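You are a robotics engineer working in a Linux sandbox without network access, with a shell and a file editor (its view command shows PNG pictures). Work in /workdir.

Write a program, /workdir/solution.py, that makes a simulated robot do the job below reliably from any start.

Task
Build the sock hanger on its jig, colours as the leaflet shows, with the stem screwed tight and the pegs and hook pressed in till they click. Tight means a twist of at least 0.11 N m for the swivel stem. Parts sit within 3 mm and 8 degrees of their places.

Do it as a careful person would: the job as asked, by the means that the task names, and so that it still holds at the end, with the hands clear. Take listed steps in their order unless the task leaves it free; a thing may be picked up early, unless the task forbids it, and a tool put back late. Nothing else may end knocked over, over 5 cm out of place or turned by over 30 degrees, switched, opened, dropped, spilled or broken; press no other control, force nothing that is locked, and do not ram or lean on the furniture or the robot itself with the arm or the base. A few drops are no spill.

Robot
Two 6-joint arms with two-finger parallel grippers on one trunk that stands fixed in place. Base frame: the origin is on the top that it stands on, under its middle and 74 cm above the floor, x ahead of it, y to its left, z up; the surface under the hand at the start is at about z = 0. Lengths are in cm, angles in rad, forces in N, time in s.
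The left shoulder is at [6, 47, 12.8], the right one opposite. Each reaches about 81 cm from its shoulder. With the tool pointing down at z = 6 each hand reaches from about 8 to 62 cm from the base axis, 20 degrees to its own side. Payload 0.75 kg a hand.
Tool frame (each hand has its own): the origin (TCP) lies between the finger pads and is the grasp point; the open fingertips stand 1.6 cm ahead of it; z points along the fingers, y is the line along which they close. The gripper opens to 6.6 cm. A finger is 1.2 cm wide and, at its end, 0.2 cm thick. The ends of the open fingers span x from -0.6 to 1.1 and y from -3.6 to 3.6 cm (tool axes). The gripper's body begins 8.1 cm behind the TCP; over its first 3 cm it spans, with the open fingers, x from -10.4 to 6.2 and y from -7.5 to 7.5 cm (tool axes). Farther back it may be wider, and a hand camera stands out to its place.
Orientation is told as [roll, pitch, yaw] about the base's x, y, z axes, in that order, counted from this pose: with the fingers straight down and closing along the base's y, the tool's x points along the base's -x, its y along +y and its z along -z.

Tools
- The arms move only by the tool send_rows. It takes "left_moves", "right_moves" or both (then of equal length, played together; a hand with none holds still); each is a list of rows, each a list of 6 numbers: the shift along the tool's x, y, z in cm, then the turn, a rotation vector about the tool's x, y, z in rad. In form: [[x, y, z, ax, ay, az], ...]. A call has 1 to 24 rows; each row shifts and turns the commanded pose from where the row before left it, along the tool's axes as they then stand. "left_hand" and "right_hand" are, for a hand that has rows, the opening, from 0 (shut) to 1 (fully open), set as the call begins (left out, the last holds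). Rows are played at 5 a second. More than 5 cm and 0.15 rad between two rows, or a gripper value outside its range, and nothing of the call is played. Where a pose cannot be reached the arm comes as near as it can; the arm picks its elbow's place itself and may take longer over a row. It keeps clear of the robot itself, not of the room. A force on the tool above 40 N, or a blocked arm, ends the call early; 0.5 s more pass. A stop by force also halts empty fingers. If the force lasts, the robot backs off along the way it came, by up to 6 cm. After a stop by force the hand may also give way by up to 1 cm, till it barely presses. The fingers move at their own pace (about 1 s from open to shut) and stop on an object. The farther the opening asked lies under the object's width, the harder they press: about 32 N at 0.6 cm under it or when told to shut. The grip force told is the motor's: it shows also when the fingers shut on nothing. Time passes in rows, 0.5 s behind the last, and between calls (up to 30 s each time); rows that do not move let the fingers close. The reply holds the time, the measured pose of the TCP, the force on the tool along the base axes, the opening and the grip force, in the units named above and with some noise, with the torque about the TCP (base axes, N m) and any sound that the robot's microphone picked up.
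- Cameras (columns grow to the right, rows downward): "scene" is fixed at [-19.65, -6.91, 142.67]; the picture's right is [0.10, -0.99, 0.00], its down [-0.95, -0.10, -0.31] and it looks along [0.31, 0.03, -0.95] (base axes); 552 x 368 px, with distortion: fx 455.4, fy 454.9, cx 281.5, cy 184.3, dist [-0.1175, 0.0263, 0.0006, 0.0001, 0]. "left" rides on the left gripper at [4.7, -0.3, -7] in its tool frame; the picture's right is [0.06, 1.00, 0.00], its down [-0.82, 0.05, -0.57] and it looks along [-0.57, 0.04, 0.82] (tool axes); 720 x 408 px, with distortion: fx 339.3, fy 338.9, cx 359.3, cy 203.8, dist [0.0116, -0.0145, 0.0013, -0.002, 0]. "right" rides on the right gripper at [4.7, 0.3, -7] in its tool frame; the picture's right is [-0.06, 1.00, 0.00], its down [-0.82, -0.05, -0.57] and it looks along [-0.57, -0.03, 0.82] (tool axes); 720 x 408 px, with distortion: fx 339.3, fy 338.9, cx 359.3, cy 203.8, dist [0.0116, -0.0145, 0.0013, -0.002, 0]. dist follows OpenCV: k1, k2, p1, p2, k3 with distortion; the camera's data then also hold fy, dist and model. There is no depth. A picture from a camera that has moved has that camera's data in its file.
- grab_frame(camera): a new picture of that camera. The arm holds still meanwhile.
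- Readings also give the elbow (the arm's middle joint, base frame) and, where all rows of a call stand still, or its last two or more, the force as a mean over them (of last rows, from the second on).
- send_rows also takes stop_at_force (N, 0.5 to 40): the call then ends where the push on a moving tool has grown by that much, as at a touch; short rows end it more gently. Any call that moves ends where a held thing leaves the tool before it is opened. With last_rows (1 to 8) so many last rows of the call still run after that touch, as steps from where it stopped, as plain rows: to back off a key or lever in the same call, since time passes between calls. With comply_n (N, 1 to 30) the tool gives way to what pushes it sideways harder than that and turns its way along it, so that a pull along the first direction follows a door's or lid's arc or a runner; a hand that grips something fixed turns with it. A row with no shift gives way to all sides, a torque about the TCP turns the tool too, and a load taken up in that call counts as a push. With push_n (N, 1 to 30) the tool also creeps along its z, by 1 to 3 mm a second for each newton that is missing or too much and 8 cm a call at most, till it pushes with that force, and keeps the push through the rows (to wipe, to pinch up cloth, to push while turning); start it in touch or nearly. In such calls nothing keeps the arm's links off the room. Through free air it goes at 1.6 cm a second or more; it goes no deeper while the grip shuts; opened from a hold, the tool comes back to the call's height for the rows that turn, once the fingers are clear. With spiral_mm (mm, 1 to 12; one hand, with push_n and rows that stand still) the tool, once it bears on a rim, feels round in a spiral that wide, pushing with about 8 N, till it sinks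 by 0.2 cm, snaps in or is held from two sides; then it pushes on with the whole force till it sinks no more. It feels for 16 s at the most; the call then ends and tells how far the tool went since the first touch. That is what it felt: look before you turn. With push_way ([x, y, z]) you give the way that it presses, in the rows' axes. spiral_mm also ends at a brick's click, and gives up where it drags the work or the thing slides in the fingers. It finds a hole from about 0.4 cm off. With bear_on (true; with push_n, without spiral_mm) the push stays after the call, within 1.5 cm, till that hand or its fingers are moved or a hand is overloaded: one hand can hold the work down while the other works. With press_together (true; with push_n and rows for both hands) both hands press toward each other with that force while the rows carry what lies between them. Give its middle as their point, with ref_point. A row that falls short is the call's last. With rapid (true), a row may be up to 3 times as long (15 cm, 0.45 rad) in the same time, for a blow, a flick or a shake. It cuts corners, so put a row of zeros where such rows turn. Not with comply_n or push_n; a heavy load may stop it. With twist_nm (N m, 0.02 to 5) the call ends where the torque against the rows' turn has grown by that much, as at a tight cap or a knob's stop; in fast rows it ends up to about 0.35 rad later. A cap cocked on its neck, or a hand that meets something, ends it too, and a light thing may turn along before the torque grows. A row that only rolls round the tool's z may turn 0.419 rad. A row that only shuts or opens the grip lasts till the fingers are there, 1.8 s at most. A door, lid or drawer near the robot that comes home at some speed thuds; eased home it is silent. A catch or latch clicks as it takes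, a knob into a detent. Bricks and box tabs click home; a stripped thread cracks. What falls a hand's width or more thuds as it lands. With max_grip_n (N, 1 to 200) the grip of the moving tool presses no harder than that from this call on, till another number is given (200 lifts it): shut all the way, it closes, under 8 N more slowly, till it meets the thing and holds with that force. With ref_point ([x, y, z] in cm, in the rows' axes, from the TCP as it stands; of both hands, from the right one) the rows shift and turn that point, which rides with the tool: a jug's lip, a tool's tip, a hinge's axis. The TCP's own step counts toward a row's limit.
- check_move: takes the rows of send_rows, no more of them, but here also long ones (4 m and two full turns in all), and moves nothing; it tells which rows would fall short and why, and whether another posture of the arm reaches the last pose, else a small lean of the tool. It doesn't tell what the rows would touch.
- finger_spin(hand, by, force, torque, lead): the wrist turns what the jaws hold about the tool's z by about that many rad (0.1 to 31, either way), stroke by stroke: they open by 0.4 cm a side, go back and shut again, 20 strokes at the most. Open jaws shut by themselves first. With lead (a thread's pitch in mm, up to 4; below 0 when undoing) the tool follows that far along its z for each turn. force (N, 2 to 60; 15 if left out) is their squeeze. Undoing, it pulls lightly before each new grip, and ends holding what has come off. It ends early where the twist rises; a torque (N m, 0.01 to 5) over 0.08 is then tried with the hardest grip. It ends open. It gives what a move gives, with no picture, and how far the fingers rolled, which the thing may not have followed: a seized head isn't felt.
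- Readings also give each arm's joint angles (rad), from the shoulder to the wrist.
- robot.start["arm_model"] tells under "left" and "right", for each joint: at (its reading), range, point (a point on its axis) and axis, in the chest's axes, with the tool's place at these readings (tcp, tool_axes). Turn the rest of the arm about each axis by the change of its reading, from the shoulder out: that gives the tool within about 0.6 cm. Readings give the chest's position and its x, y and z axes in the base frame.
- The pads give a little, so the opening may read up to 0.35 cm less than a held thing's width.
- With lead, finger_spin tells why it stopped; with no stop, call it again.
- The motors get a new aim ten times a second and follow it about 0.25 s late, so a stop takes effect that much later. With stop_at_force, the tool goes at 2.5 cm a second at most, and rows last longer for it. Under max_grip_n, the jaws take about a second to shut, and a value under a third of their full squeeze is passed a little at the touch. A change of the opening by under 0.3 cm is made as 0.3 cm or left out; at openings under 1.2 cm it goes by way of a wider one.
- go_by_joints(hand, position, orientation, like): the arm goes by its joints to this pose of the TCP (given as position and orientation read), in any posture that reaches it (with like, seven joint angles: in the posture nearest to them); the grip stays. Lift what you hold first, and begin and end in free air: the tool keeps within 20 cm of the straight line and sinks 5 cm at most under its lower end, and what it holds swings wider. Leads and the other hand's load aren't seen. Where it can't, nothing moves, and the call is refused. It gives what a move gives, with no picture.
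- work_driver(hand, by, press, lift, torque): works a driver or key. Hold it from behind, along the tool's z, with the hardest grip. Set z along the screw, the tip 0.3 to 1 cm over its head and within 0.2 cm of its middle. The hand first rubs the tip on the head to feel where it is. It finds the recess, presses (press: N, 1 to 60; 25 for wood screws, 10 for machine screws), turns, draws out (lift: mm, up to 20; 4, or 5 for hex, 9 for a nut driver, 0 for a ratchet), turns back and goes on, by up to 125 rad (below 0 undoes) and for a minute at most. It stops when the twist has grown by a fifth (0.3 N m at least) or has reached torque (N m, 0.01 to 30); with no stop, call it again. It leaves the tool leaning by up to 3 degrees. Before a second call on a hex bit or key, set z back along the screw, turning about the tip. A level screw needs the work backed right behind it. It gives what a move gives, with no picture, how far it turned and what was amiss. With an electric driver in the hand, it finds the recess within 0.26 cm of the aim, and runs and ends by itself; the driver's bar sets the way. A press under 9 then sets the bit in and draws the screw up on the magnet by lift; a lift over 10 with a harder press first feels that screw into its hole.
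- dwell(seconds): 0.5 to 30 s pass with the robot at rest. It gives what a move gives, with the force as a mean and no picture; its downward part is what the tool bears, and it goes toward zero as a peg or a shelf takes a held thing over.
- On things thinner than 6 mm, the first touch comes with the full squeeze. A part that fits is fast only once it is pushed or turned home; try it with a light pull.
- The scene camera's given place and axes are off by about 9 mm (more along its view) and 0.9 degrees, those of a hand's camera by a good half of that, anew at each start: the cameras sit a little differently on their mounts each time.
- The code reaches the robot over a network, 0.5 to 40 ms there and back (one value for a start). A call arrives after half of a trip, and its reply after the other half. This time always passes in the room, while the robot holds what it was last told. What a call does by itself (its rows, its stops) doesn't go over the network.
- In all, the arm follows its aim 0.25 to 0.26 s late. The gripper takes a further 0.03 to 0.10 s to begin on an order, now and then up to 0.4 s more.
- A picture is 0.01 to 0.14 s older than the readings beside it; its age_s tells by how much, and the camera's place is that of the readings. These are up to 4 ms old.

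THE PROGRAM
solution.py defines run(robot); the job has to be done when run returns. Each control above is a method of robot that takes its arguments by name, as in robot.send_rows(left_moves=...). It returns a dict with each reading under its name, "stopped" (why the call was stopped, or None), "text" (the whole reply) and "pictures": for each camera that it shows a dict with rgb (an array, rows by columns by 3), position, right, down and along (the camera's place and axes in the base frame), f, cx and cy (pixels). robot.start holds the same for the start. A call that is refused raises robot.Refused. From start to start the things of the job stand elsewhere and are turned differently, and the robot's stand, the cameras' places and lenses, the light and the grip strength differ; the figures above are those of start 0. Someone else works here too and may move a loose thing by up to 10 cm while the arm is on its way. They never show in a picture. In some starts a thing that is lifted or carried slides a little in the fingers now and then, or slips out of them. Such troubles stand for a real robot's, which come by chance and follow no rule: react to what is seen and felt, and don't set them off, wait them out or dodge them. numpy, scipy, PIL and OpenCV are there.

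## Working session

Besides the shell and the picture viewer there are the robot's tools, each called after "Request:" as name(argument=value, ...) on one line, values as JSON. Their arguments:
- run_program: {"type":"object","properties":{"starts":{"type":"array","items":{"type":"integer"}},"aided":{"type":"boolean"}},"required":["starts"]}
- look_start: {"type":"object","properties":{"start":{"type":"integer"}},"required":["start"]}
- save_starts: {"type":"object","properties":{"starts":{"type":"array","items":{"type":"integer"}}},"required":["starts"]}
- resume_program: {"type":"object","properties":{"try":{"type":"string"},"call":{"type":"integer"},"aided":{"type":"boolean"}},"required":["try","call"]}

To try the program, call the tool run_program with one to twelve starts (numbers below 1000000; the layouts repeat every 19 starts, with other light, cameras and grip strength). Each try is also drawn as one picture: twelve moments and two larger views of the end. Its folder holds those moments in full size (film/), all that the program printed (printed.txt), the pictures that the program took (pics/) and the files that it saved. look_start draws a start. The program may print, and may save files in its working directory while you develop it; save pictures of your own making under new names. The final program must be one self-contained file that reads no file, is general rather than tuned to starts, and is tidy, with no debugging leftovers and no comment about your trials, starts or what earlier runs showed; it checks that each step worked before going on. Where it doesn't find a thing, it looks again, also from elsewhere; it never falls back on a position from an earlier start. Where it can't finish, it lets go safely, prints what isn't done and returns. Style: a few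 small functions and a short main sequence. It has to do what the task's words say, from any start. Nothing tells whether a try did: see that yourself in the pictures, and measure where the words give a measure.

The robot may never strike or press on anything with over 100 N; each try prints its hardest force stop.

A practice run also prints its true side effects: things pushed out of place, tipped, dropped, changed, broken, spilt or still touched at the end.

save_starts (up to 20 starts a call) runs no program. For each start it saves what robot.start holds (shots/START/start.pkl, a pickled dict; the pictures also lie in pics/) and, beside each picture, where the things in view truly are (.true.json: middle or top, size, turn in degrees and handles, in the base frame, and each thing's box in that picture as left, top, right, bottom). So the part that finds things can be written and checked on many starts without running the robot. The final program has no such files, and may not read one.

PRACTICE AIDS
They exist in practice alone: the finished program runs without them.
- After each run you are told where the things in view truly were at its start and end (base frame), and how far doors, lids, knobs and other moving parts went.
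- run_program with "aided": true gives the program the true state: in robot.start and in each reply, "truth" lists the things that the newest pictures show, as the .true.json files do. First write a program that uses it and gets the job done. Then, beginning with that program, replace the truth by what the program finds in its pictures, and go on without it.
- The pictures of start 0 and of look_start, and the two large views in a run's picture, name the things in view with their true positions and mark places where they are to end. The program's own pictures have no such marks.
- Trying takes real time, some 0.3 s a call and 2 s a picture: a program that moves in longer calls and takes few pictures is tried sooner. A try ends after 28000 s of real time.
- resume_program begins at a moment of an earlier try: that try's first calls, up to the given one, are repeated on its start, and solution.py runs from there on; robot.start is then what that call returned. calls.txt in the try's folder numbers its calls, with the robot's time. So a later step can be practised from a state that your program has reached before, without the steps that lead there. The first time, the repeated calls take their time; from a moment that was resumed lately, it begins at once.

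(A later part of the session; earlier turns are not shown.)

```bash
cd /workdir && cat src/a_base.py src/f_job.py
```

```text
"""Builds the sock hanger on its jig: twelve pegs as the leaflet shows, then the stem, then the hook.

Lengths are in cm and angles in rad. A pose is a 4 x 4 matrix; most helpers also take stacks of poses.
"""
from collections import namedtuple
from contextlib import suppress
from itertools import product

import cv2
import numpy as np
from numpy.linalg import inv, norm
from scipy.optimize import least_squares
from scipy.spatial.transform import Rotation


class Trouble(Exception):
    """A step did not go as planned."""


class NoWay(Trouble):
    """No free path was found."""


class Stopped(Trouble):
    """The robot ended a move early."""


# ---------------------------------------------------------------- poses and solids

X, Y, Z = range(3)
UP = np.array([0.0, 0.0, 1.0])
CHANCE = np.random.default_rng(0)
Solid = namedtuple("Solid", "pose half radius pad")  # a box, widened by a radius round its z axis


def unit(v):
    return v / norm(v, axis=-1, keepdims=True)


def shift(*xyz):
    offset = np.stack(np.broadcast_arrays(*xyz), -1) if len(xyz) == 3 else np.asarray(xyz[0])
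    pose = np.tile(np.eye(4), offset.shape[:-1] + (1, 1))
    pose[..., :3, 3] = offset
    return pose


def turn(axis, angle):
    pose = np.tile(np.eye(4), np.shape(angle) + (1, 1))
    i, j = (axis + 1) % 3, (axis + 2) % 3
    pose[..., i, i] = pose[..., j, j] = np.cos(angle)
    pose[..., j, i], pose[..., i, j] = np.sin(angle), -np.sin(angle)
    return pose


def from_row(row):
    """The pose for a shift followed by a rotation vector."""
    pose = shift(row[..., :3])
    pose[..., :3, :3] = Rotation.from_rotvec(row[..., 3:]).as_matrix()
    return pose


def to_row(pose):
    return np.concatenate([at(pose), Rotation.from_matrix(pose[..., :3, :3]).as_rotvec()], -1)


def at(pose):
    return pose[..., :3, 3]


def between(start, goal, count):
    """So many poses on the straight way from one pose to another, the goal last."""
    return start @ from_row(np.linspace(0, 1, count + 1)[1:, None] * to_row(inv(start) @ goal))


def carry(pose, points):
    return points @ pose[..., :3, :3].swapaxes(-1, -2) + pose[..., None, :3, 3]


def grid(*axes):
    """All combinations of the given values, one array for each axis."""
    return np.array(list(product(*axes)), float).T


def gaps(points, solid):
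    """How far each point lies outside a solid's padding."""
    beyond = np.abs(carry(inv(solid.pose), points)) - solid.half
    out = np.maximum(beyond, 0)
    side = np.hypot(out[:, 0], out[:, 1]) + np.minimum(beyond[:, :2].max(1), 0) - solid.radius
    inside = np.minimum(np.maximum(side, beyond[:, 2]), 0)
    return np.hypot(np.maximum(side, 0), out[:, 2]) + inside - solid.pad


def clearance(balls, solids, most=3.0):
    """The least gap to any solid, for each set of balls (rows of x, y, z, radius)."""
    flat = balls.reshape(-1, 4)
    gap = np.full(len(flat), most, float)
    for solid in solids:
        reach = np.abs(solid.pose[:3, :3]) @ np.add(solid.half, [solid.radius, solid.radius, 0])
        reach, middle = reach + solid.pad + most, at(solid.pose)
        near = np.flatnonzero(flat[:, Z] - flat[:, 3] < middle[Z] + reach[Z])
        for axis in (Y, X):
            near = near[np.abs(flat[near, axis] - middle[axis]) - flat[near, 3] < reach[axis]]
        gap[near] = np.minimum(gap[near], gaps(flat[near, :3], solid) - flat[near, 3])
    return gap.reshape(balls.shape[:-1]).min(-1)


def skin(sections, step, radius):
    """Balls over the surface of a block given by its cross-sections (z, x0, x1, y0, y1)."""
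    def spaced(a, b):
        return np.linspace(a, b, int(np.max(np.abs(np.subtract(b, a))) / step) + 2)
    levels = np.vstack([spaced(a, b)[:-1] for a, b in zip(sections, sections[1:])] + [sections[-1]])
    return np.array([(x, y, z, radius) for z, x0, x1, y0, y1 in levels
                     for x in spaced(x0, x1) for y in spaced(y0, y1)
                     if x in (x0, x1) or y in (y0, y1) or z == levels[0][0]])


def carry_balls(pose, balls):
    points = carry(pose, balls[:, :3])
    return np.concatenate([points, np.broadcast_to(balls[:, 3:], points.shape[:-1] + (1,))], -1)


# ---------------------------------------------------------------- the arms

OPEN = 6.6
TIP = 1.6  # the fingertips' place along the tool's z
FINGER = skin([(TIP, -.42, .82, 0, .2), (-3.8, -2.1, 2.9, 0, 2.2), (-5, -1.8, 2.6, 0, 2.4),
               (-7.5, -1.5, 2.3, 0, 2.4)], 1.2, 0.02)
FINGER_CORNERS = np.vstack([grid((-.45, .85), (0, .25), [TIP]).T, grid((-1.8, 2.2), (0, 2.2), (-3.8, -7)).T])
KNUCKLE_CORNERS = grid((-1.8, 2.3), (1.5, 4), (-3.8, -7)).T
PALM = np.vstack([skin([(-7.5, -1.3, 2.3, -7.5, 7.5), (-9.8, -1.3, 2.3, -7.5, 7.5)], 1.9, 0.2),
                  skin([(-7.2, 2.3, 6.3, -1.1, 1.1), (-9.6, 2.3, 6.3, -1.1, 1.1)], 1.4, 0.1),
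                  skin([(-9.7, -10.2, 2, -3.3, 3.3), (-13.7, -11.6, 2, -3.3, 3.3)], 2.3, 0.5),
                  [(0, 0, z, 3.6) for z in (-15, -18, -21)]])
FOREARM = np.array([(x, 0, 0, 3.8) for x in range(0, 30, 3)], float)
LOWEST = np.array([-2.9, -1.7, 0.45, -2.95, 0.35, -2.97])  # the wrist stays bent one way
HIGHEST = np.array([2.9, 1.15, 2.95, 2.95, 2.12, 2.97])
DEAD_BAND = np.array([4, 3, 6, 2.5, 2, 3.5]) * 1e-3  # how far friction makes each joint trail its aim,
BAND_BY_REACH = np.array([0, .19, 0, 0, 0, 0]) * 1e-3  # and how much more for each cm that the arm reaches out
GIVE = np.array([3, 3, 5, 12, 15, 30]) * 1e-5  # rad for each N cm on a joint
TRANSIT_ROOM = 2.0


def hand(width):
    finger = FINGER + [0, width / 2, 0, 0]
    return np.vstack([finger, finger * [1, -1, 1, 1], PALM])


class Arm:
    """One arm: its kinematics, corrected by calibration, and its moves."""

    def __init__(self, robot, side):
        self.robot, self.side = robot, side
        self.sign = 1 if side == "left" else -1
        self.shoulder = np.add(robot.start["arm_model"][side]["point"][1], [0, 0, 12.8])
        self.errors = np.zeros(18)  # of the joints' zeros, the shoulder's pose and the camera's pose
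        self.load = self.hold = None  # the part in the fingers, and its pose in the tool's frame
        self.clicked = False
        self.read(robot.start)
        self.aim, self.sag = self.q, np.zeros(6)

    def links(self, q):
        """Poses of the upper arm, the forearm and the tool for joint angles free of error."""
        q = np.moveaxis(q, -1, 0)
        upper = shift(self.shoulder) @ turn(Z, -self.sign * q[0]) @ turn(Y, q[1])
        fore = upper @ shift(6, 0, 30) @ turn(Y, q[2] - np.pi / 2)
        wrist = turn(X, -self.sign * q[3]) @ turn(Y, q[4]) @ turn(X, -self.sign * q[5])
        return upper, fore, fore @ shift(30, 0, 0) @ wrist @ shift(20, 0, 0) @ turn(Y, np.pi / 2)

    def footing(self):
        return shift(self.shoulder) @ from_row(self.errors[6:12]) @ shift(-self.shoulder)

    def tool(self, q=None):
        """Where the tool truly is at these readings of the joints."""
        return self.footing() @ self.links((self.q if q is None else q) + self.errors[:6])[2]

    def joints(self, pose, slack=0):
        """Readings that put the tool at a pose; NaN if it is out of reach."""
        pose = inv(self.footing()) @ pose
        x, y, z = np.moveaxis(at(pose) - 20 * pose[..., :3, Z] - self.shoulder, -1, 0)
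        out, upper, kink = np.hypot(x, y), np.hypot(6, 30), np.arctan2(6, 30)
        span = np.hypot(out, z)
        with np.errstate(invalid="ignore"):
            lift = np.pi / 2 - np.arctan2(z, out) - np.arccos((span ** 2 + 36) / (2 * upper * span)) - kink
            elbow = np.pi - np.arccos((1836 - span ** 2) / (60 * upper)) + kink
        swing = np.arctan2(y, x)
        w = turn(Y, np.pi / 2 - lift - elbow) @ turn(Z, -swing) @ pose @ turn(Y, -np.pi / 2)
        q = np.stack([-self.sign * swing, lift, elbow, -self.sign * np.arctan2(w[..., 1, 0], -w[..., 2, 0]),
                      np.arccos(w[..., 0, 0].clip(-1, 1)), -self.sign * np.arctan2(w[..., 0, 1], w[..., 0, 2])], -1)
        q = q - self.errors[:6]
        return np.where(((q > LOWEST - slack) & (q < HIGHEST + slack)).all(-1, keepdims=True), q, np.nan)

    def jacobian(self, q):
        poses = self.links(q + np.vstack([np.zeros(6), 1e-5 * np.eye(6)]))[2]
        return to_row(inv(poses[0]) @ poses[1:]).T / 1e-5

    def balls(self, q, width, loaded=True):
        """The forearm, the hand and what it holds, as balls."""
        _, fore, tool = (self.footing() @ link for link in self.links(q + self.errors[:6]))
        balls = hand(width)
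        if self.load and loaded:
            balls = np.vstack([balls, carry_balls(self.hold, self.load.kind.balls)])
        return np.concatenate([carry_balls(tool, balls), carry_balls(fore, FOREARM)], -2)

    def fingers(self, corners=FINGER_CORNERS):
        """The corners of each finger."""
        return [carry(self.tool(), (corners + [0, self.width / 2, 0]) * [1, side, 1]) for side in (1, -1)]

    def solids(self, q=None):
        """The arm as an obstacle for the other one."""
        upper, fore, tool = self.links((self.q if q is None else q) + self.errors[:6])
        return [Solid(upper @ shift(3, 0, 15), (6, 4, 19), 0, 3),
                Solid(fore @ shift(15, 0, 0), (18, 4, 4), 0, 3),
                Solid(tool @ shift(.4, 0, -3), (3, 4.5, 4.6), 0, 2),
                Solid(tool @ shift(2.5, 0, -8.6), (3.8, 7.5, 1.3), 0, 2.5),
                Solid(tool @ shift(-4, 0, -12), (7.5, 3.3, 2.3), 0, 2.5),
                Solid(tool @ shift(0, 0, -18), (0, 0, 5), 3.6, 2.5),
                *([Solid(tool @ self.hold, (0, 0, 7.5), 2.5, 1)] if self.load else [])]

    def read(self, reply):
        """Takes in a reply; the joints' coarse readings are sharpened by that of the tool's pose."""
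        self.reply, self.width = reply, reply[self.side + "_width"]
        roll, pitch, yaw = reply[self.side + "_orientation"]
        told = shift(reply[self.side + "_position"]) @ turn(Z, yaw) @ turn(Y, pitch) @ turn(X, roll)
        q = np.delete(reply[self.side + "_joint angles"], 2)
        weights = np.array([.1, .1, .1, 1, 1, 1])
        slope = weights[:, None] * self.jacobian(q)
        miss = weights * to_row(inv(self.links(q)[2]) @ told @ turn(Y, np.pi))
        self.q = q + np.linalg.solve(slope.T @ slope + np.eye(6), slope.T @ miss)

    def spaced(self, corners, fine=1):
        """Joint angles through the corners, near enough to each other to be played as rows."""
        path = []
        for a, b in zip(corners, corners[1:]):
            poses = self.links(np.linspace(a, b, 9))[2]
            steps = to_row(inv(poses[:-1]) @ poses[1:])
            count = 8 * max(norm(steps[:, :3], axis=1).max() / 4, norm(steps[:, 3:], axis=1).max() / .12)
            path.extend(np.linspace(a, b, int(max(count, np.abs(b - a).max() / .15) * fine) + 2)[1:])

    def settle(self):
        """Tells the robot outright to stay where it is, so that its aim is known exactly."""
        told = (self.reply[self.side + name] for name in ("_position", "_orientation", "_joint angles"))
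        self.aim = self.q
        self.read(self.robot.go_by_joints(hand=self.side, **dict(zip(("position", "orientation", "like"), told))))

    def play(self, aims, width=None, **options):
        """Sends the motors through a list of aims, and listens for a click."""
        aims = self.spaced([self.aim, *aims])
        if width is not None:
            options[self.side + "_hand"] = min(width / OPEN, 1.0)
        for part in np.split(aims, range(24, len(aims), 24)):
            poses = self.links(np.vstack([self.aim, part]))[2]
            options[self.side + "_moves"] = np.round(to_row(inv(poses[:-1]) @ poses[1:]), 7).tolist()
            self.read(self.robot.send_rows(**options))
            self.clicked |= any(word in str(self.reply.get("heard")) for word in ("snap", "click"))
            self.aim = part[-1]
            if self.reply["stopped"] or "out of reach" in self.reply["text"] or norm(self.aim - self.q) > .4:
                self.aim = self.q
                raise Stopped(self.reply["stopped"] or "the %s arm did not follow" % self.side)

    def aims_for(self, path):
        """Aims that lie beyond a path of the joints by their sag and their friction."""
        _, elbow, tool = self.links(path[-1])
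        band = DEAD_BAND + BAND_BY_REACH * norm((at(elbow + tool) / 2 - self.shoulder)[:2])
        way, aims = np.zeros(6), []
        for before, q in zip([self.q, *path], path):
            way = np.clip(way + (q - before) / .004, -1, 1)
            aims.append(q + self.sag + band * way)
        return aims

    def follow(self, path, **options):
        """Moves the joints along a path, and learns their sag."""
        gone, aims = norm((path[-1] - self.q)[:5]), self.aims_for(path)
        self.play([*aims, aims[-1]], **options)
        if norm(self.reply[self.side + "_wrist_force"]) < 14:
            miss = path[-1] - self.q
            self.sag = self.sag + miss * min(.45 + gone, 1, (.012 + .05 * gone) / np.abs(miss).max())

    def slide(self, goal, step=1.5, **options):
        self.follow(self.line(goal, step), **options)

    def line(self, goal, step):
        """Joint angles along the straight line from the tool's pose to another."""
        move = to_row(inv(self.tool()) @ goal)
        count = int(max(norm(move[:3]) / step, norm(move[3:]) / .08)) + 1
        path = self.joints(between(self.tool(), goal, count), slack=.07)
        if not (np.abs(np.diff([self.q, *path], axis=0)) < .7).all():
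            raise Trouble("the %s arm cannot follow the line" % self.side)
        return path

    def trace(self, poses, within=.2):
        """Goes gently through the poses, correcting the tool's place at each."""
        for pose in poses:
            misses, sag = [at(self.tool() - pose)], self.sag
            while len(misses) < 2 or norm(misses[-1] * [1, 1, .7]) > within and len(misses) < 6:
                self.slide(pose, np.clip(norm(misses[-1]) / 3, .15, .6), stop_at_force=22)
                misses.append(at(self.tool() - pose))
                if len(misses) > 3 and min(misses[-2:] @ unit(misses[-3])) > max(.5, .7 * norm(misses[-3])):
                    self.sag = sag
                    raise Trouble("something is in the way of the %s hand" % self.side)

    def press(self, goal):
        """Pushes straight down to the goal ever harder, eases off, and if nothing clicked tries afresh."""
        for most in (23, 26, 29):
            aims = self.aims_for(self.line(goal, .3))
            give = GIVE * (-UP @ goal[:3, :3] @ self.jacobian(aims[-1])[:3])
            self.play(aims + np.linspace(0, 3, len(aims))[:, None] * give)
            for force in range(7, 48, 4):
                short = (self.tool() - goal)[Z, 3]
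                if self.clicked or short < -.5 or self.reply[self.side + "_wrist_force"][Z] > most:
                    break
                self.play([aims[-1] + force * give] * 2)
            self.play([self.q + self.sag] * 3)
            if self.clicked or abs(short) > .8:
< truncated lines 315-345 >
...------------------------------ building the hanger

Seat = namedtuple("Seat", "kind colour x y")
HOME = {PEG: 9.1, STEM: 12.5, HOOK: 15.3}  # heights of the parts' origins: when home,
ENTERED = {PEG: 12.7, STEM: 13.1, HOOK: 15.8}  # when set in far enough to be let go,
DIPPED = {PEG: 14.2, STEM: 13.1, HOOK: 15.8}  # when in but not yet caught,
STUCK = {PEG: 14.8, STEM: 13.45, HOOK: 16.1}  # the least at which they may be stuck on their seats' rims,
HOVER = {PEG: 16.7, STEM: 15.3, HOOK: 17.9}  # and when clear above their seats
PIVOT, UPRIGHT = 8.0, .97  # the height at which a peg may tip in its eye; the cosine of the most lean put up with
TIGHT = .2  # N m as read: the twist asked for, and the wrist's own friction


def seat_pose(bench, seat, height):
    return bench.ring @ shift(seat.x, seat.y, height)


def read_leaflet(bench):
    """The parts' seats in the leaflet's order, with the colours that its view from above gives the eyes."""
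    sheet = bench.all(LEAFLET, "white")[0].pose @ shift(0, -15.1, -6.05) @ turn(Y, -np.pi / 2)
    x, y, scale = grid(*[np.arange(-3, 3, .15)] * 2, (.34, .354, .37))
    places = sheet @ shift(x, y, 0) @ (np.eye(4) * np.c_[scale, scale, 0 * scale, 1 + 0 * scale][:, None])
    for arm in sorted(bench.arms, key=lambda arm: norm(arm.shoulder - at(sheet))):
        bench.park(bench.other(arm))
        facing = np.arctan2(sheet[Y, Z], sheet[X, Z])
        for view in bench.look(arm, cameras(at(sheet), facing + np.array([-.3, 0, .3]), (.6, .8, 1), (17, 20, 24))):
            match = ring_match(view, places, 1.5)
            eyes = carry(places[match.argmax()], EYES)
            red, yellow = (evidence([view], colour, eyes, 1.5)[0].reshape(3, 4).mean(1) for colour in ("red", "yellow"))
            colours = np.where(red > .3, "red", np.where(yellow > .3, "yellow", "white")).tolist()
            if match.max() > .25 and len(set(colours)) == 3:
                pegs = [Seat(PEG, colours[k // 4], x, y) for k, (x, y, _) in enumerate(EYES)]
                return pegs + [Seat(STEM, "black", 0, 0), Seat(HOOK, "blue", 0, 0)]
    raise Trouble("the leaflet could not be read")


def watch(bench, arm, backdrop, covers=()):
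    """Measures with the other hand's camera how the part lies in the fingers, where it can only slide and swing."""
    part, tool, view = arm.load, arm.tool(), bench.picture(backdrop.arm)
    near, far = sorted(arm.fingers(), key=lambda points: norm(points.mean(0) - at(view.pose)))
    for points in (near, *covers, *[far] * (part.colour in ("white", "black"))):
        view.hide(points)
    view.keep_new(part.colour, backdrop)
    view.fill_gaps(part.colour)
    x, z, swing = grid(*[np.arange(-1.2, 1.3, .15)] * 2, np.arange(-1.2, 1.25, .05))
    poses = tool @ shift(at(arm.hold)) @ shift(x, 0, z) @ turn(Y, swing) @ shift(-at(arm.hold)) @ arm.hold
    shade, seen = evidence([view], part.colour, carry(poses, part.kind.body))
    part.pose = poses[np.argmax((shade - .5 * seen).mean(1) - .04 * np.hypot(x, z) - .08 * np.abs(swing))]
    part.refine([view], (.3, 0, .3, 0, .1, 0), tool, (2.5, 1.3))
    shade, seen = evidence([view], part.colour, carry(part.pose, part.kind.body))
    if shade.sum() < .55 * seen.sum() or seen.mean() < .06:
        raise Trouble("the %s is not seen in the fingers" % part)
    arm.hold = inv(tool) @ part.pose


def inspect(bench, seat):
    """Looks at a seat from two sides, and notes whether its part stands in it, and how high."""
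    views, part = [], Thing(seat.kind, seat.colour, seat_pose(bench, seat, ENTERED[seat.kind]))
    bench.placed[seat] = part
    for arm in bench.arms:
        bench.park(bench.other(arm))
        views += bench.look_across(arm, part, arm.sign * np.arange(.3, 2.5, .2))
    for view in views:
        view.maps = {"white": view.colour("shaded white"), "black": view.colour("jet")}
        view.fill_gaps(part.colour)
    bench.all(LEAFLET, "white")[0].hide_in(views)
    heights, turns = np.arange(HOME[seat.kind] - .4, ENTERED[seat.kind] + 1.5, .1), np.arange(0, 6.2, np.pi / 12)
    height, side, lean, spin = grid(heights, turns, (0, .3, .45, .6) if seat.kind is PEG else [0], AROUND[:4])
    tipped = seat_pose(bench, seat, PIVOT) @ turn(Z, side) @ turn(Y, lean * (height > 10.5))
    poses = tipped @ turn(Z, spin) @ shift(0, 0, height - PIVOT)
    part.pose = poses[np.argmax(part.match(views, poses)[0] - .2 * lean)]
    part.refine(views, (.1, .1, .3, .02, .02, .2) if part.pose[Z, Z] > UPRIGHT else (.4, .4, .4, .1, .1, .2))
    if part.match(views)[0] < .4:
        del bench.placed[seat]


def upright(bench, seat, pose, height):
    """The pose, turned as little as can be, that stands upright over the seat."""
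    righted = from_row(np.r_[0, 0, 0, np.cross(pose[:3, Z], UP)]) @ pose
    return shift(at(seat_pose(bench, seat, height)) - at(righted)) @ righted


def holding(bench, arm, seat, height):
    """The tool's pose that holds its part upright over the seat."""
    return upright(bench, seat, arm.tool() @ arm.hold, height) @ inv(arm.hold)


def come_near(bench, arm, seat, attempt):
    """Brings the held part near its seat, and the other hand's camera to the side. Returns that camera's view."""
    heights = np.array([HOVER[seat.kind], ENTERED[seat.kind]])
    spins = np.arange(.5, 24) * np.pi / 12
    paths = seat_pose(bench, seat, heights) @ turn(Z, spins)[:, None] @ inv(arm.hold)
    paths = np.concatenate([shift(0, 0, 3) @ paths[:, :1] @ shift(0, 0, -6), paths], 1)
    costs = .3 * np.abs(paths[:, 1, X, Y]) * (seat.colour == "white")  # or it would be seen against the leaflet
    costs += .07 * np.cos(8 * spins)  # a peg that stands square to the ring tips easily
    move = choose(bench, [arm], paths, 4.4, bench.solids(), costs)
    if move is None or move.room < ENOUGH:
        raise Trouble("the %s cannot be brought to its seat as it is held" % arm.load)
    begin(bench, move._replace(width=None))
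    tool, askew = move.poses[1], np.tile(np.arange(-1.2, 1.3, .2), 2)
    sides = np.arctan2(tool[Y, Y], tool[X, Y]) + np.repeat([0, np.pi], len(askew) // 2) + askew
    arm.load.pose = tool @ arm.hold
    costs = askew ** 2 + .4 * attempt * CHANCE.random(len(askew))  # a later attempt looks from elsewhere
    for view in bench.look_across(bench.other(arm), arm.load, sides, arm.solids(arm.joints(tool)), costs):
        arm.trace([tool], .3)
        return view
    raise Trouble("the %s cannot be looked at" % arm.load)


def off_seat(bench, part, seat):
    """How far the part's axis strays from its seat's."""
    return norm(carry(inv(seat_pose(bench, seat, 0)) @ part.pose, part.kind.balls[:, :3] * UP)[:, :2], axis=1).max()


def set_in(bench, arm, seat):
    """Sets the held part into its seat. It must be seen to be in before it catches, for then it would lift the ring."""
    part = arm.load
    eye = at(seat_pose(bench, seat, np.repeat([6.5, RING_TOP], 8)) @ turn(Z, np.tile(AROUND, 2)) @ shift(1.4, 0, 0))
    for attempt in range(4):
        backdrop = come_near(bench, arm, seat, attempt)
        watch(bench, arm, backdrop)
        if part.pose[Z, Z] < UPRIGHT:
            continue
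        poses = [holding(bench, arm, seat, height) for height in np.linspace(HOVER[seat.kind], DIPPED[seat.kind], 3)]
        with suppress(Trouble):
            arm.trace(poses[:1], .2)
            arm.trace(poses[1:], .15)
        with suppress(Trouble):
            watch(bench, arm, backdrop, [eye] * (seat.kind is PEG))
            if off_seat(bench, part, seat) < .6 and part.pose[Z, 3] < STUCK[seat.kind]:
                break
        arm.slide(poses[0], .6)
    else:
        raise Trouble("the %s does not go into its seat" % part)
    with suppress(Trouble):
        arm.trace([shift(0, 0, ENTERED[seat.kind] - DIPPED[seat.kind]) @ poses[-1]], .25)
    leave(bench, arm, seat)


def leave(bench, arm, seat):
    """Lets go of the part in its seat, and takes the hand away."""
    bench.placed[seat] = let_go(arm)
    heading, rise, back = grid(AROUND, (1, 3, 4), (0, 2.5, 4))
    goals = shift(np.cos(heading) * .3, np.sin(heading) * .3, rise) @ arm.tool() @ shift(0, 0, -back)
    far = rise + back > 3
    paths = np.array([[arm.tool(), *between(arm.tool(), goal, 3)] for goal in goals[far]])
    move = choose(bench, [arm], paths, arm.width, bench.solids(), -.02 * (rise + back)[far], from_here=True)
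    if move is None:
        raise Trouble("the hand cannot be drawn back from the %s" % bench.placed[seat])
    arm.slide(move.poses[-1])


def press_peg(bench, seat):
    """Presses a peg home with the shut fingertips."""
    peg = bench.placed[seat]
    facing, lean, roll = grid(AROUND, (0, .15, .3, .45), AROUND)
    tools = turn(Z, facing) @ turn(Y, np.pi - lean) @ turn(Z, roll) @ BEHIND_TIPS
    corners = carry(tools, grid((-.42, .82), (-.6, .6), [TIP]).T)
    weights = np.exp(-corners[..., 2:] / .05)
    tools = shift(-(weights * corners).sum(1) / weights.sum(1)) @ tools  # with the place that touches at the origin
    heights = np.array([peg.pose[Z, 3] + 3, peg.pose[Z, 3] + .8, HOME[PEG]]) + .7
    paths = seat_pose(bench, seat, heights) @ tools[:, None]
    move = choose(bench, bench.arms, paths, .8, bench.solids([peg]), 2 * lean)
    if move is None or move.room < ENOUGH:
        raise Trouble("the %s cannot be reached from above" % peg)
    begin(bench, move)
    move.arm.trace(move.poses[1:2], .15)
    try:
        move.arm.press(move.poses[2])
    finally:
        move.arm.slide(move.poses[0])


def grip_again(bench, part, goal):
    """Grips a part where it stands in its seat, so that it can be brought to a goal. Returns the move."""
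    move = plan_grasp(bench, part, MOUNTING_GRIPS[part.kind], later=between(part.pose, goal, 3))
    if move is None or move.room < 0:
        raise Trouble("the %s cannot be reached in its seat" % part)
    begin(bench, move)
    close_on(move)
    return move


def stand_up(bench, seat):
    """Rights a peg that has tipped over in its eye, and turns it a little."""
    peg = bench.placed[seat]
    height = PIVOT + norm(at(peg.pose - seat_pose(bench, seat, PIVOT)))
    move = grip_again(bench, peg, upright(bench, seat, peg.pose, height) @ turn(Z, .25))
    try:
        move.arm.trace(move.poses[5:], .2)
    finally:
        leave(bench, move.arm, seat)


def press_hook(bench, seat):
    """Grips the hook where it stands on the stem, and presses it home."""
    hook = bench.placed[seat]
    arm = grip_again(bench, hook, upright(bench, seat, hook.pose, HOME[HOOK])).arm
    try:
        arm.press(holding(bench, arm, seat, HOME[HOOK]))
    finally:
        leave(bench, arm, seat)


def stroke(bench, arm, seat, squeeze):
    """Winds the open hand back, grips the stem and turns it on. Returns whether it is tight."""
    roll = -arm.sign * np.eye(6)[5]
    arm.follow([arm.q - (arm.q @ roll + 2.6) * roll])
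    arm.trace([upright(bench, seat, arm.tool() @ turn(Y, np.pi), HOME[STEM] + 1.1) @ turn(Y, np.pi)], .12)
    try:
        arm.grip(0, max_grip_n=squeeze)
        if abs(arm.width - 2.5) > .3:
            raise Trouble("the stem is not between the fingers")
        with suppress(Stopped):
            arm.play([arm.aim + 5 * roll], twist_nm=TIGHT - .05)
        arm.play(arm.aim + np.array([.05, .1, .15, .15])[:, None] * roll)
        return abs(arm.reply[arm.side + "_ft_torque"][Z]) > TIGHT
    finally:
        arm.grip(4.2, max_grip_n=200)


def tighten_stem(bench, seat):
    """Screws the stem down by strokes of the wrist, with a grip that slips before the thread comes to harm."""
    paths = seat_pose(bench, seat, HOME[STEM] + np.array([5, 3, 1.1])) @ (turn(Z, AROUND) @ turn(Y, np.pi))[:, None]
    move = choose(bench, bench.arms, paths, 4.2, bench.solids([bench.placed[seat]]))
    if move is None:
        raise Trouble("the stem cannot be reached from above")
    begin(bench, move)
    move.arm.trace(move.poses[1:])
    try:
        tight = any(stroke(bench, move.arm, seat, squeeze) for squeeze in (22, 22, 22, 22, 22, 26, 30))
    finally:
        move.arm.slide(shift(0, 0, 4) @ move.arm.tool())
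    if not tight:
        raise Trouble("the stem does not come tight")


def make_fast(bench, seat):
    """Screws the stem tight, or presses a peg or the hook in unless it has clicked already."""
    if seat.kind is STEM:
        tighten_stem(bench, seat)
        inspect(bench, seat)
        if seat not in bench.placed or abs(bench.placed[seat].pose[Z, 3] - HOME[STEM]) > .35:
            raise Trouble("the stem is not seen to be home")
        return
    if seat.kind is PEG and bench.placed[seat].pose[Z, Z] < UPRIGHT:
        stand_up(bench, seat)
    if not any(arm.clicked for arm in bench.arms):
        (press_peg if seat.kind is PEG else press_hook)(bench, seat)
    if not any(arm.clicked for arm in bench.arms):
        raise Trouble("the %s did not click" % bench.placed[seat])
    bench.placed[seat].pose[Z, 3] = HOME[seat.kind]


def mount(bench, seat):
    """Puts a part into its seat and makes it fast. A second try begins with a fresh look at everything."""
    if bench.begun == seat:
        inspect(bench, seat)
        bench.survey()
    bench.begun = seat
    if seat not in bench.placed:
        for arm in bench.arms:
            arm.clicked = False
        set_in(bench, fetch(bench, seat.kind, seat.colour), seat)
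    make_fast(bench, seat)


def prepare(bench):
    """Finds the ring and the things round it. Returns the seats, in the leaflet's order."""
    if bench.ring is None:
        calibrate(bench)
    bench.survey()
    return read_leaflet(bench)


def clear_hands(bench):
    """Lays down what the hands still hold, and parks them."""
    for arm in bench.arms:
        if arm.load:
            arm.grip(0)
            if arm.width > .3:
                lay_down(bench, arm)
        arm.load = None
    for arm in bench.arms:
        try:
            bench.park(arm)
        except NoWay:
            for way_out in filter(None, [plan_lift(bench, arm)]):
                lift(way_out)
            bench.park(arm)
        arm.settle()


def persist(bench, step, *details, tries=8):
    """Does a step; after trouble, clears the hands and tries again."""
    for attempt in range(tries):
        try:
            if attempt:
                clear_hands(bench)
            return step(bench, *details)
        except (Trouble, bench.robot.Refused) as trouble:
            print("Trouble:", trouble)
            bench.failed += [bench.move] if bench.move else []
    raise Trouble("given up after %d tries" % tries)


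def run(robot):
    bench, todo = Bench(robot), None
    try:
        todo = persist(bench, prepare)
        while todo:
            persist(bench, mount, todo[0])
            todo.pop(0)
        print("The hanger is built.")
    except Trouble as trouble:
        left = ", ".join("%s %s" % (seat.colour, seat.kind.name) for seat in todo) if todo else "the whole hanger"
        print("Not done (%s): %s" % (trouble, left))
    with suppress(Trouble):
        persist(bench, clear_hands, tries=2)
```

```bash
cd /workdir && cat src/d_bench.py; sed -n 312,342p src/a_base.py
```

```text
# ---------------------------------------------------------------- the bench

WALLS = [box(82, 0, 50, 10, 90, 50), box(30, 67, 50, 90, 10, 50), box(30, -67, 50, 90, 10, 50),
         Solid(shift(-2, 0, 50), (0, 0, 50), 6, 0)]
TABLE = box(30, 0, -5, 90, 90, 5)
UNSEEN = [box(45, 0, 8, 37, 50, 9), box(70, 0, 14, 15, 40, 14)]  # kept clear of till the things are found
PARK = np.array([.15, -.35, 1.55, 0, 1.7, 0])
WANTED = [(STEM, "black", 1), (HOOK, "blue", 1), (STAND, "wood", 2), (LEAFLET, "white", 1),
          (PEG, "red", 4), (PEG, "yellow", 4), (PEG, "white", 4)]
AROUND = np.arange(0, 6.2, np.pi / 4)


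def cameras(target, azimuths, tilts, distances, rolls=np.arange(-3, 3.2, .4)):
    """Poses of a camera that looks at a point."""
    azimuth, tilt, distance, roll = grid(azimuths, tilts, distances, rolls)
    return shift(target) @ turn(Z, azimuth) @ turn(Y, tilt) @ shift(0, 0, distance) @ turn(X, np.pi) @ turn(Z, roll)


def screened(points, poses, solids, shares):
    """For each camera pose, the share of the points with a solid on some stretch of the line toward it."""
    spots = np.linspace(*shares, 12)[:, None] * (at(poses)[:, None, None] - points[:, None]) + points[:, None]
    return np.mean(clearance(np.insert(spots, 3, 0, -1), solids, .1) < 0, 1)


class Bench:
    """The two arms, and what is known of the things between them."""

    def __init__(self, robot):
        self.robot, self.arms = robot, [Arm(robot, "left"), Arm(robot, "right")]
        self.fixed = [Thing(FOOT, None, shift(6, 47, 0)), Thing(FOOT, None, shift(6, -47, 0)),
                      Thing(MAST, None, shift(-2, 0, 0))]
        self.ring, self.loose, self.unseen = None, [], UNSEEN
        self.placed, self.begun = {}, None  # the parts on the ring, by their seats; and the seat last worked on
        self.move, self.failed = None, []  # the move last begun, and those that led to trouble
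        self.dragged = {}  # how far each stand was moved, told by its being on the left
        for arm in self.arms:
            view = View(robot.start["pictures"][arm.side], arm)
            arm.mount, arm.table_tone = view.mount, view.table_tone()

    def other(self, arm):
        return self.arms[arm is self.arms[0]]

    def things(self):
        return self.fixed + list(self.placed.values()) + self.loose

    def all(self, kind, colour):
        return [thing for thing in self.loose if (thing.kind, thing.colour) == (kind, colour)]

    def solids(self, but=()):
        return WALLS + self.unseen + [solid for thing in self.things() if thing not in but for solid in thing.solids()]

    def go(self, arm, q, width=None):
        arm.travel(q, [TABLE, *self.solids(), *self.other(arm).solids()], width)

    def park(self, *arms):
        for arm in arms:
            if np.abs(arm.q - PARK).max() > .15:
                self.go(arm, PARK)

    def picture(self, arm):
        return View(self.robot.grab_frame(camera=arm.side)["pictures"][arm.side], arm)

    def postures(self, arm, poses, also=()):
        """The postures that put the arm's camera at the poses; NaN unless they are well clear of everything."""
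        q, solids = arm.joints(poses @ inv(arm.mount)), [TABLE, *self.solids(), *self.other(arm).solids(), *also]
        able = np.flatnonzero(np.isfinite(q[:, 0]))
        q[able[clearance(arm.balls(q[able], OPEN), solids) < 2.5]] = np.nan
        return q

    def look(self, arm, poses, costs=0, also=()):
        """A view from the best of some camera poses, in a list that is empty if none can be reached."""
        q = self.postures(arm, poses, also)
        costs = costs + .1 * norm(q - arm.q, axis=1)
        for k in np.argsort(costs)[:np.isfinite(costs).sum()][:12:4]:
            with suppress(NoWay):
                self.go(arm, q[k], OPEN)
                return [self.picture(arm)]
        return []

    def look_across(self, arm, part, sides, holder=(), costs=0):
        """A view from one of some sides on a part above the ring, with nothing before it nor the leaflet behind."""
        points = carry(part.pose, part.kind.balls[[0, len(part.kind.balls) // 2, -1], :3])
        points[:, Z] = np.maximum(points[:, Z], RING_TOP + 1)
        poses = cameras(points.mean(0), sides, (.85, 1, 1.15), (18, 22, 27))
        before = [*self.solids([part]), *(solid._replace(pad=.3) for solid in holder[3:6])]
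        costs = np.repeat(costs + 0 * sides, len(poses) // len(sides)) + 3 * screened(points, poses, before, (.1, .9))
        costs += screened(points, poses, self.all(LEAFLET, "white")[0].solids(2.5), (0, -1.8))
        costs += .03 * norm(at(poses) - points[0], axis=1) + .5 * poses[:, Z, Z] ** 2
        return self.look(arm, poses, costs, holder)

    def look_down(self, spots):
        views = []
        for arm in self.arms:
            self.park(self.other(arm))
            mine = [spot for spot in spots if (spot[Y] > 0) == (arm.sign > 0)]
            while mine:
                mine.sort(key=lambda spot: -norm(spot - at(arm.tool())[:2]))
                spot = np.r_[mine.pop(), 0]
                poses = cameras(spot, AROUND[::2], (0, .15, .3), (33, 37) if self.unseen else (23, 28, 33, 37))
                patch = spot + grid(*[(-2, -1.2, 0, 1.2, 2)] * 2, [1]).T
                costs = screened(patch, poses, self.solids(), (.06, .4)) + .015 * np.maximum(32 - poses[:, Z, 3], 0)
                views += self.look(arm, poses, costs)
        return views

    def find_things(self, views):
        """Finds everything anew. Returns how many things are missing."""
        self.loose = []
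        for view in views:
            view.uncover()
        for thing in self.things():
            thing.hide_in(views)
        for kind, colour, count in WANTED:
            count -= sum((part.kind, part.colour) == (kind, colour) for part in self.placed.values())
            self.loose += find(views, kind, colour, count)
        self.loose = [thing for thing in self.loose if self.possible(thing)]
        self.unseen = UNSEEN * (sum(thing.kind in (STEM, HOOK, STAND, LEAFLET) for thing in self.things()) < 5)
        return sum(count for _, _, count in WANTED) - len(self.loose) - len(self.placed)

    def possible(self, thing):
        """Whether a part that seems to be seen could be there, and not within a stand or the like."""
        bulky = [solid for other in self.fixed + self.all(STAND, "wood") for solid in other.solids()]
        least = -1.4 if thing.kind is PEG else -.8
        return not len(thing.kind.balls) or clearance(carry_balls(thing.pose, thing.kind.balls), bulky) > least

    def survey(self):
        """Looks the bench over; where things are missing, also along the stands and the jig, and farther out."""
        self.loose, self.unseen = [], UNSEEN
        views = self.look_down(grid((16, 31, 46), (-40, -27, -14, 14, 27, 40)).T)
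        for arm in self.arms:
            views += self.look(arm, cameras([55, 8 * arm.sign, 8], (2.8, 3.1, 3.4), (.5, .7, .9), (26, 31)))
            self.park(arm)
        if self.find_things(views):
            edges = np.vstack([grid((-7, 7), (-6.5, 6.5), [0]).T, grid((-13.4, 13.4), [0], [0]).T])
            spots = [carry(stand.pose, edges) for stand in self.all(STAND, "wood")]
            spots.append(at(self.ring @ turn(Z, AROUND) @ shift(16, 0, 0)))
            views += self.look_down(np.vstack(spots)[:, :2])
            if self.find_things(views):
                views += self.look_down(np.vstack([grid((24, 40, 56), (-50, 50)).T, grid([57], (-33, -17, 17, 33)).T]))
                self.find_things(views)
        if len(self.all(STAND, "wood")) < 2 or not self.all(LEAFLET, "white"):
            raise Trouble("the stands and the leaflet were not all found")
        self.unseen = []

    def check(self, view):
        """Brings what is known into line with a new view."""
        for thing in self.things():
            if thing not in self.loose or self.confirm(thing, view):
                thing.hide_in([view])
            elif thing.kind is PEG:
                self.loose.remove(thing)
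            else:
                raise Trouble("the %s is not where it was" % thing)
        for kind, colour, _ in WANTED[-3:]:
            self.loose += find([view], kind, colour, 2, .65)

    def confirm(self, thing, view):
        """Fits a thing's pose anew if the view shows it well. Returns whether it is still about where it was."""
        before, (match, seen) = thing.pose, thing.match([view])
        near = norm(at(view.pose - thing.pose)) < 2 * view.pose[Z, 3]
        if thing.kind is not PEG and thing.lacks(view) > (.5 if len(thing.kind.balls) else .15):
            return False
        if thing.kind is STAND and near and seen > .2:
            thing.refine([view], (.4, .4, 0, 0, 0, .03), blurs=(12, 5, 2))
            return norm(at(thing.pose - before)) < 1
        white_peg = thing.kind is PEG and thing.colour == "white"
        if white_peg and near and seen > .55 and match < .25 * seen:  # mere sheen on the table
            return False
        if near and seen > .55 and match > .3 * seen:
            if white_peg and at(inv(thing.pose) @ view.pose)[Z] > 2:
                view.hide(carry(thing.pose, PEG.pieces[0][1::2]))  # its shaded end looks like the table
            thing.refine_at_rest([view])
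        return not (near and thing.kind is PEG and thing.lacks(view) > .25)


def varied(postures, count):
    """So many of the postures, as unlike each other as can be."""
    postures = postures[np.isfinite(postures[:, 0])]
    chosen = [postures[0]]
    for _ in range(count):
        apart = norm((postures[:, None] - chosen) * [2, 2, 2, 1, 1, .4], axis=-1).min(1)
        chosen.append(postures[apart.argmax()])
    return sorted(chosen[1:], key=lambda q: q[5])


def locate_ring(bench):
    """The ring's rough pose."""
    for arm in bench.arms:
        arm.settle()
        bench.go(arm, PARK, OPEN)
        arm.table_tone = bench.picture(arm).table_tone()
    for x, y in ((35, 0), (27, 8), (27, -8), (43, 8), (43, -8)):
        arm = bench.arms[y < 0]
        bench.park(bench.other(arm))
        for view in bench.look(arm, cameras([x, y, 8], AROUND, (.1, .3, .5), [35])):
            ring = find_ring(view, shift(x, y, 0), 20, np.arange(-.75, .8, .15))
            if ring is not None:
                return shift(0, 0, -ring[Z, 3]) @ ring
    raise Trouble("the ring was not found")


def calibrate(bench):
    """Looks at the ring from many postures, to learn its pose and the errors of the arms' readings."""
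    ring, sightings, misses = locate_ring(bench), [], []
    for arm in bench.arms:
        bench.park(bench.other(arm))
        poses = cameras(at(ring) + 8 * UP, AROUND, (.1, .4, .7), (22, 27, 33), np.arange(-3, 3.2, .7))
        for q in varied(bench.postures(arm, poses), 10):
            bench.go(arm, q, OPEN)
            view = bench.picture(arm)
            rough = find_ring(view, ring, 7, (-.08, 0, .08))
            camera = None if rough is None else camera_by_ring(view, rough)
            if camera is not None:
                sightings.append((view, camera))
                ring, misses = solve_errors(bench.arms, ring, sightings)
    if np.sum(np.less(misses, 8)) < 16:
        raise Trouble("the views of the ring do not agree")
    bench.ring = ring
    bench.fixed.append(Thing(JIG, None, ring))
                self.play([aims[-1] + force * give] * 2)
            self.play([self.q + self.sag] * 3)
            if self.clicked or abs(short) > .8:
                return
            self.trace([shift(0, 0, short + .5) @ goal], .1)

    def grip(self, width, **options):
        for _ in range(2):
            with suppress(Stopped):
                return self.play([self.aim] * 2, width, **options)

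    def route(self, goal, solids, width):
        """Corners of a free path to the goal: straight if it can be, else by ever wider detours."""
        ends = clearance(self.balls(np.array([self.q, goal]), width), solids)
        for attempt in range(1000):
            size = .15 + attempt % 90 / 60
            detour = CHANCE.normal([0, -.18, -.3, 0, 0, 0], [.25, .2, .25, .3, .4, .5], (2, 6)) * size
            along = np.sort(CHANCE.uniform(-.5, 1.5, (2, 1)), 0).clip(0, 1)
            vias = (self.q + along * (goal - self.q) + detour).clip(LOWEST, HIGHEST)
            corners = [self.q, *vias[:(attempt > 0) + (attempt > 10)], goal]
            path = self.spaced(corners, fine=2)
            gone = np.cumsum(norm(np.diff([self.q, *path], axis=0), axis=1)) * 4
            need = np.minimum(np.minimum(ends[0] + gone, ends[1] + gone[-1] - gone) - .3, TRANSIT_ROOM)
            if all((clearance(self.balls(path[k::3], width), solids) >= need[k::3]).all()
                   for k in range(min(3, len(path)))):
                return corners
        raise NoWay("no free way for the %s arm" % self.side)

    def travel(self, goal, solids, width=None):
        corners = self.route(goal, solids, max(self.width, width or 0))
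        self.follow(self.spaced(np.repeat(corners, 2, 0)[1:-1]), width=width)  # a pause keeps corners from being cut
```

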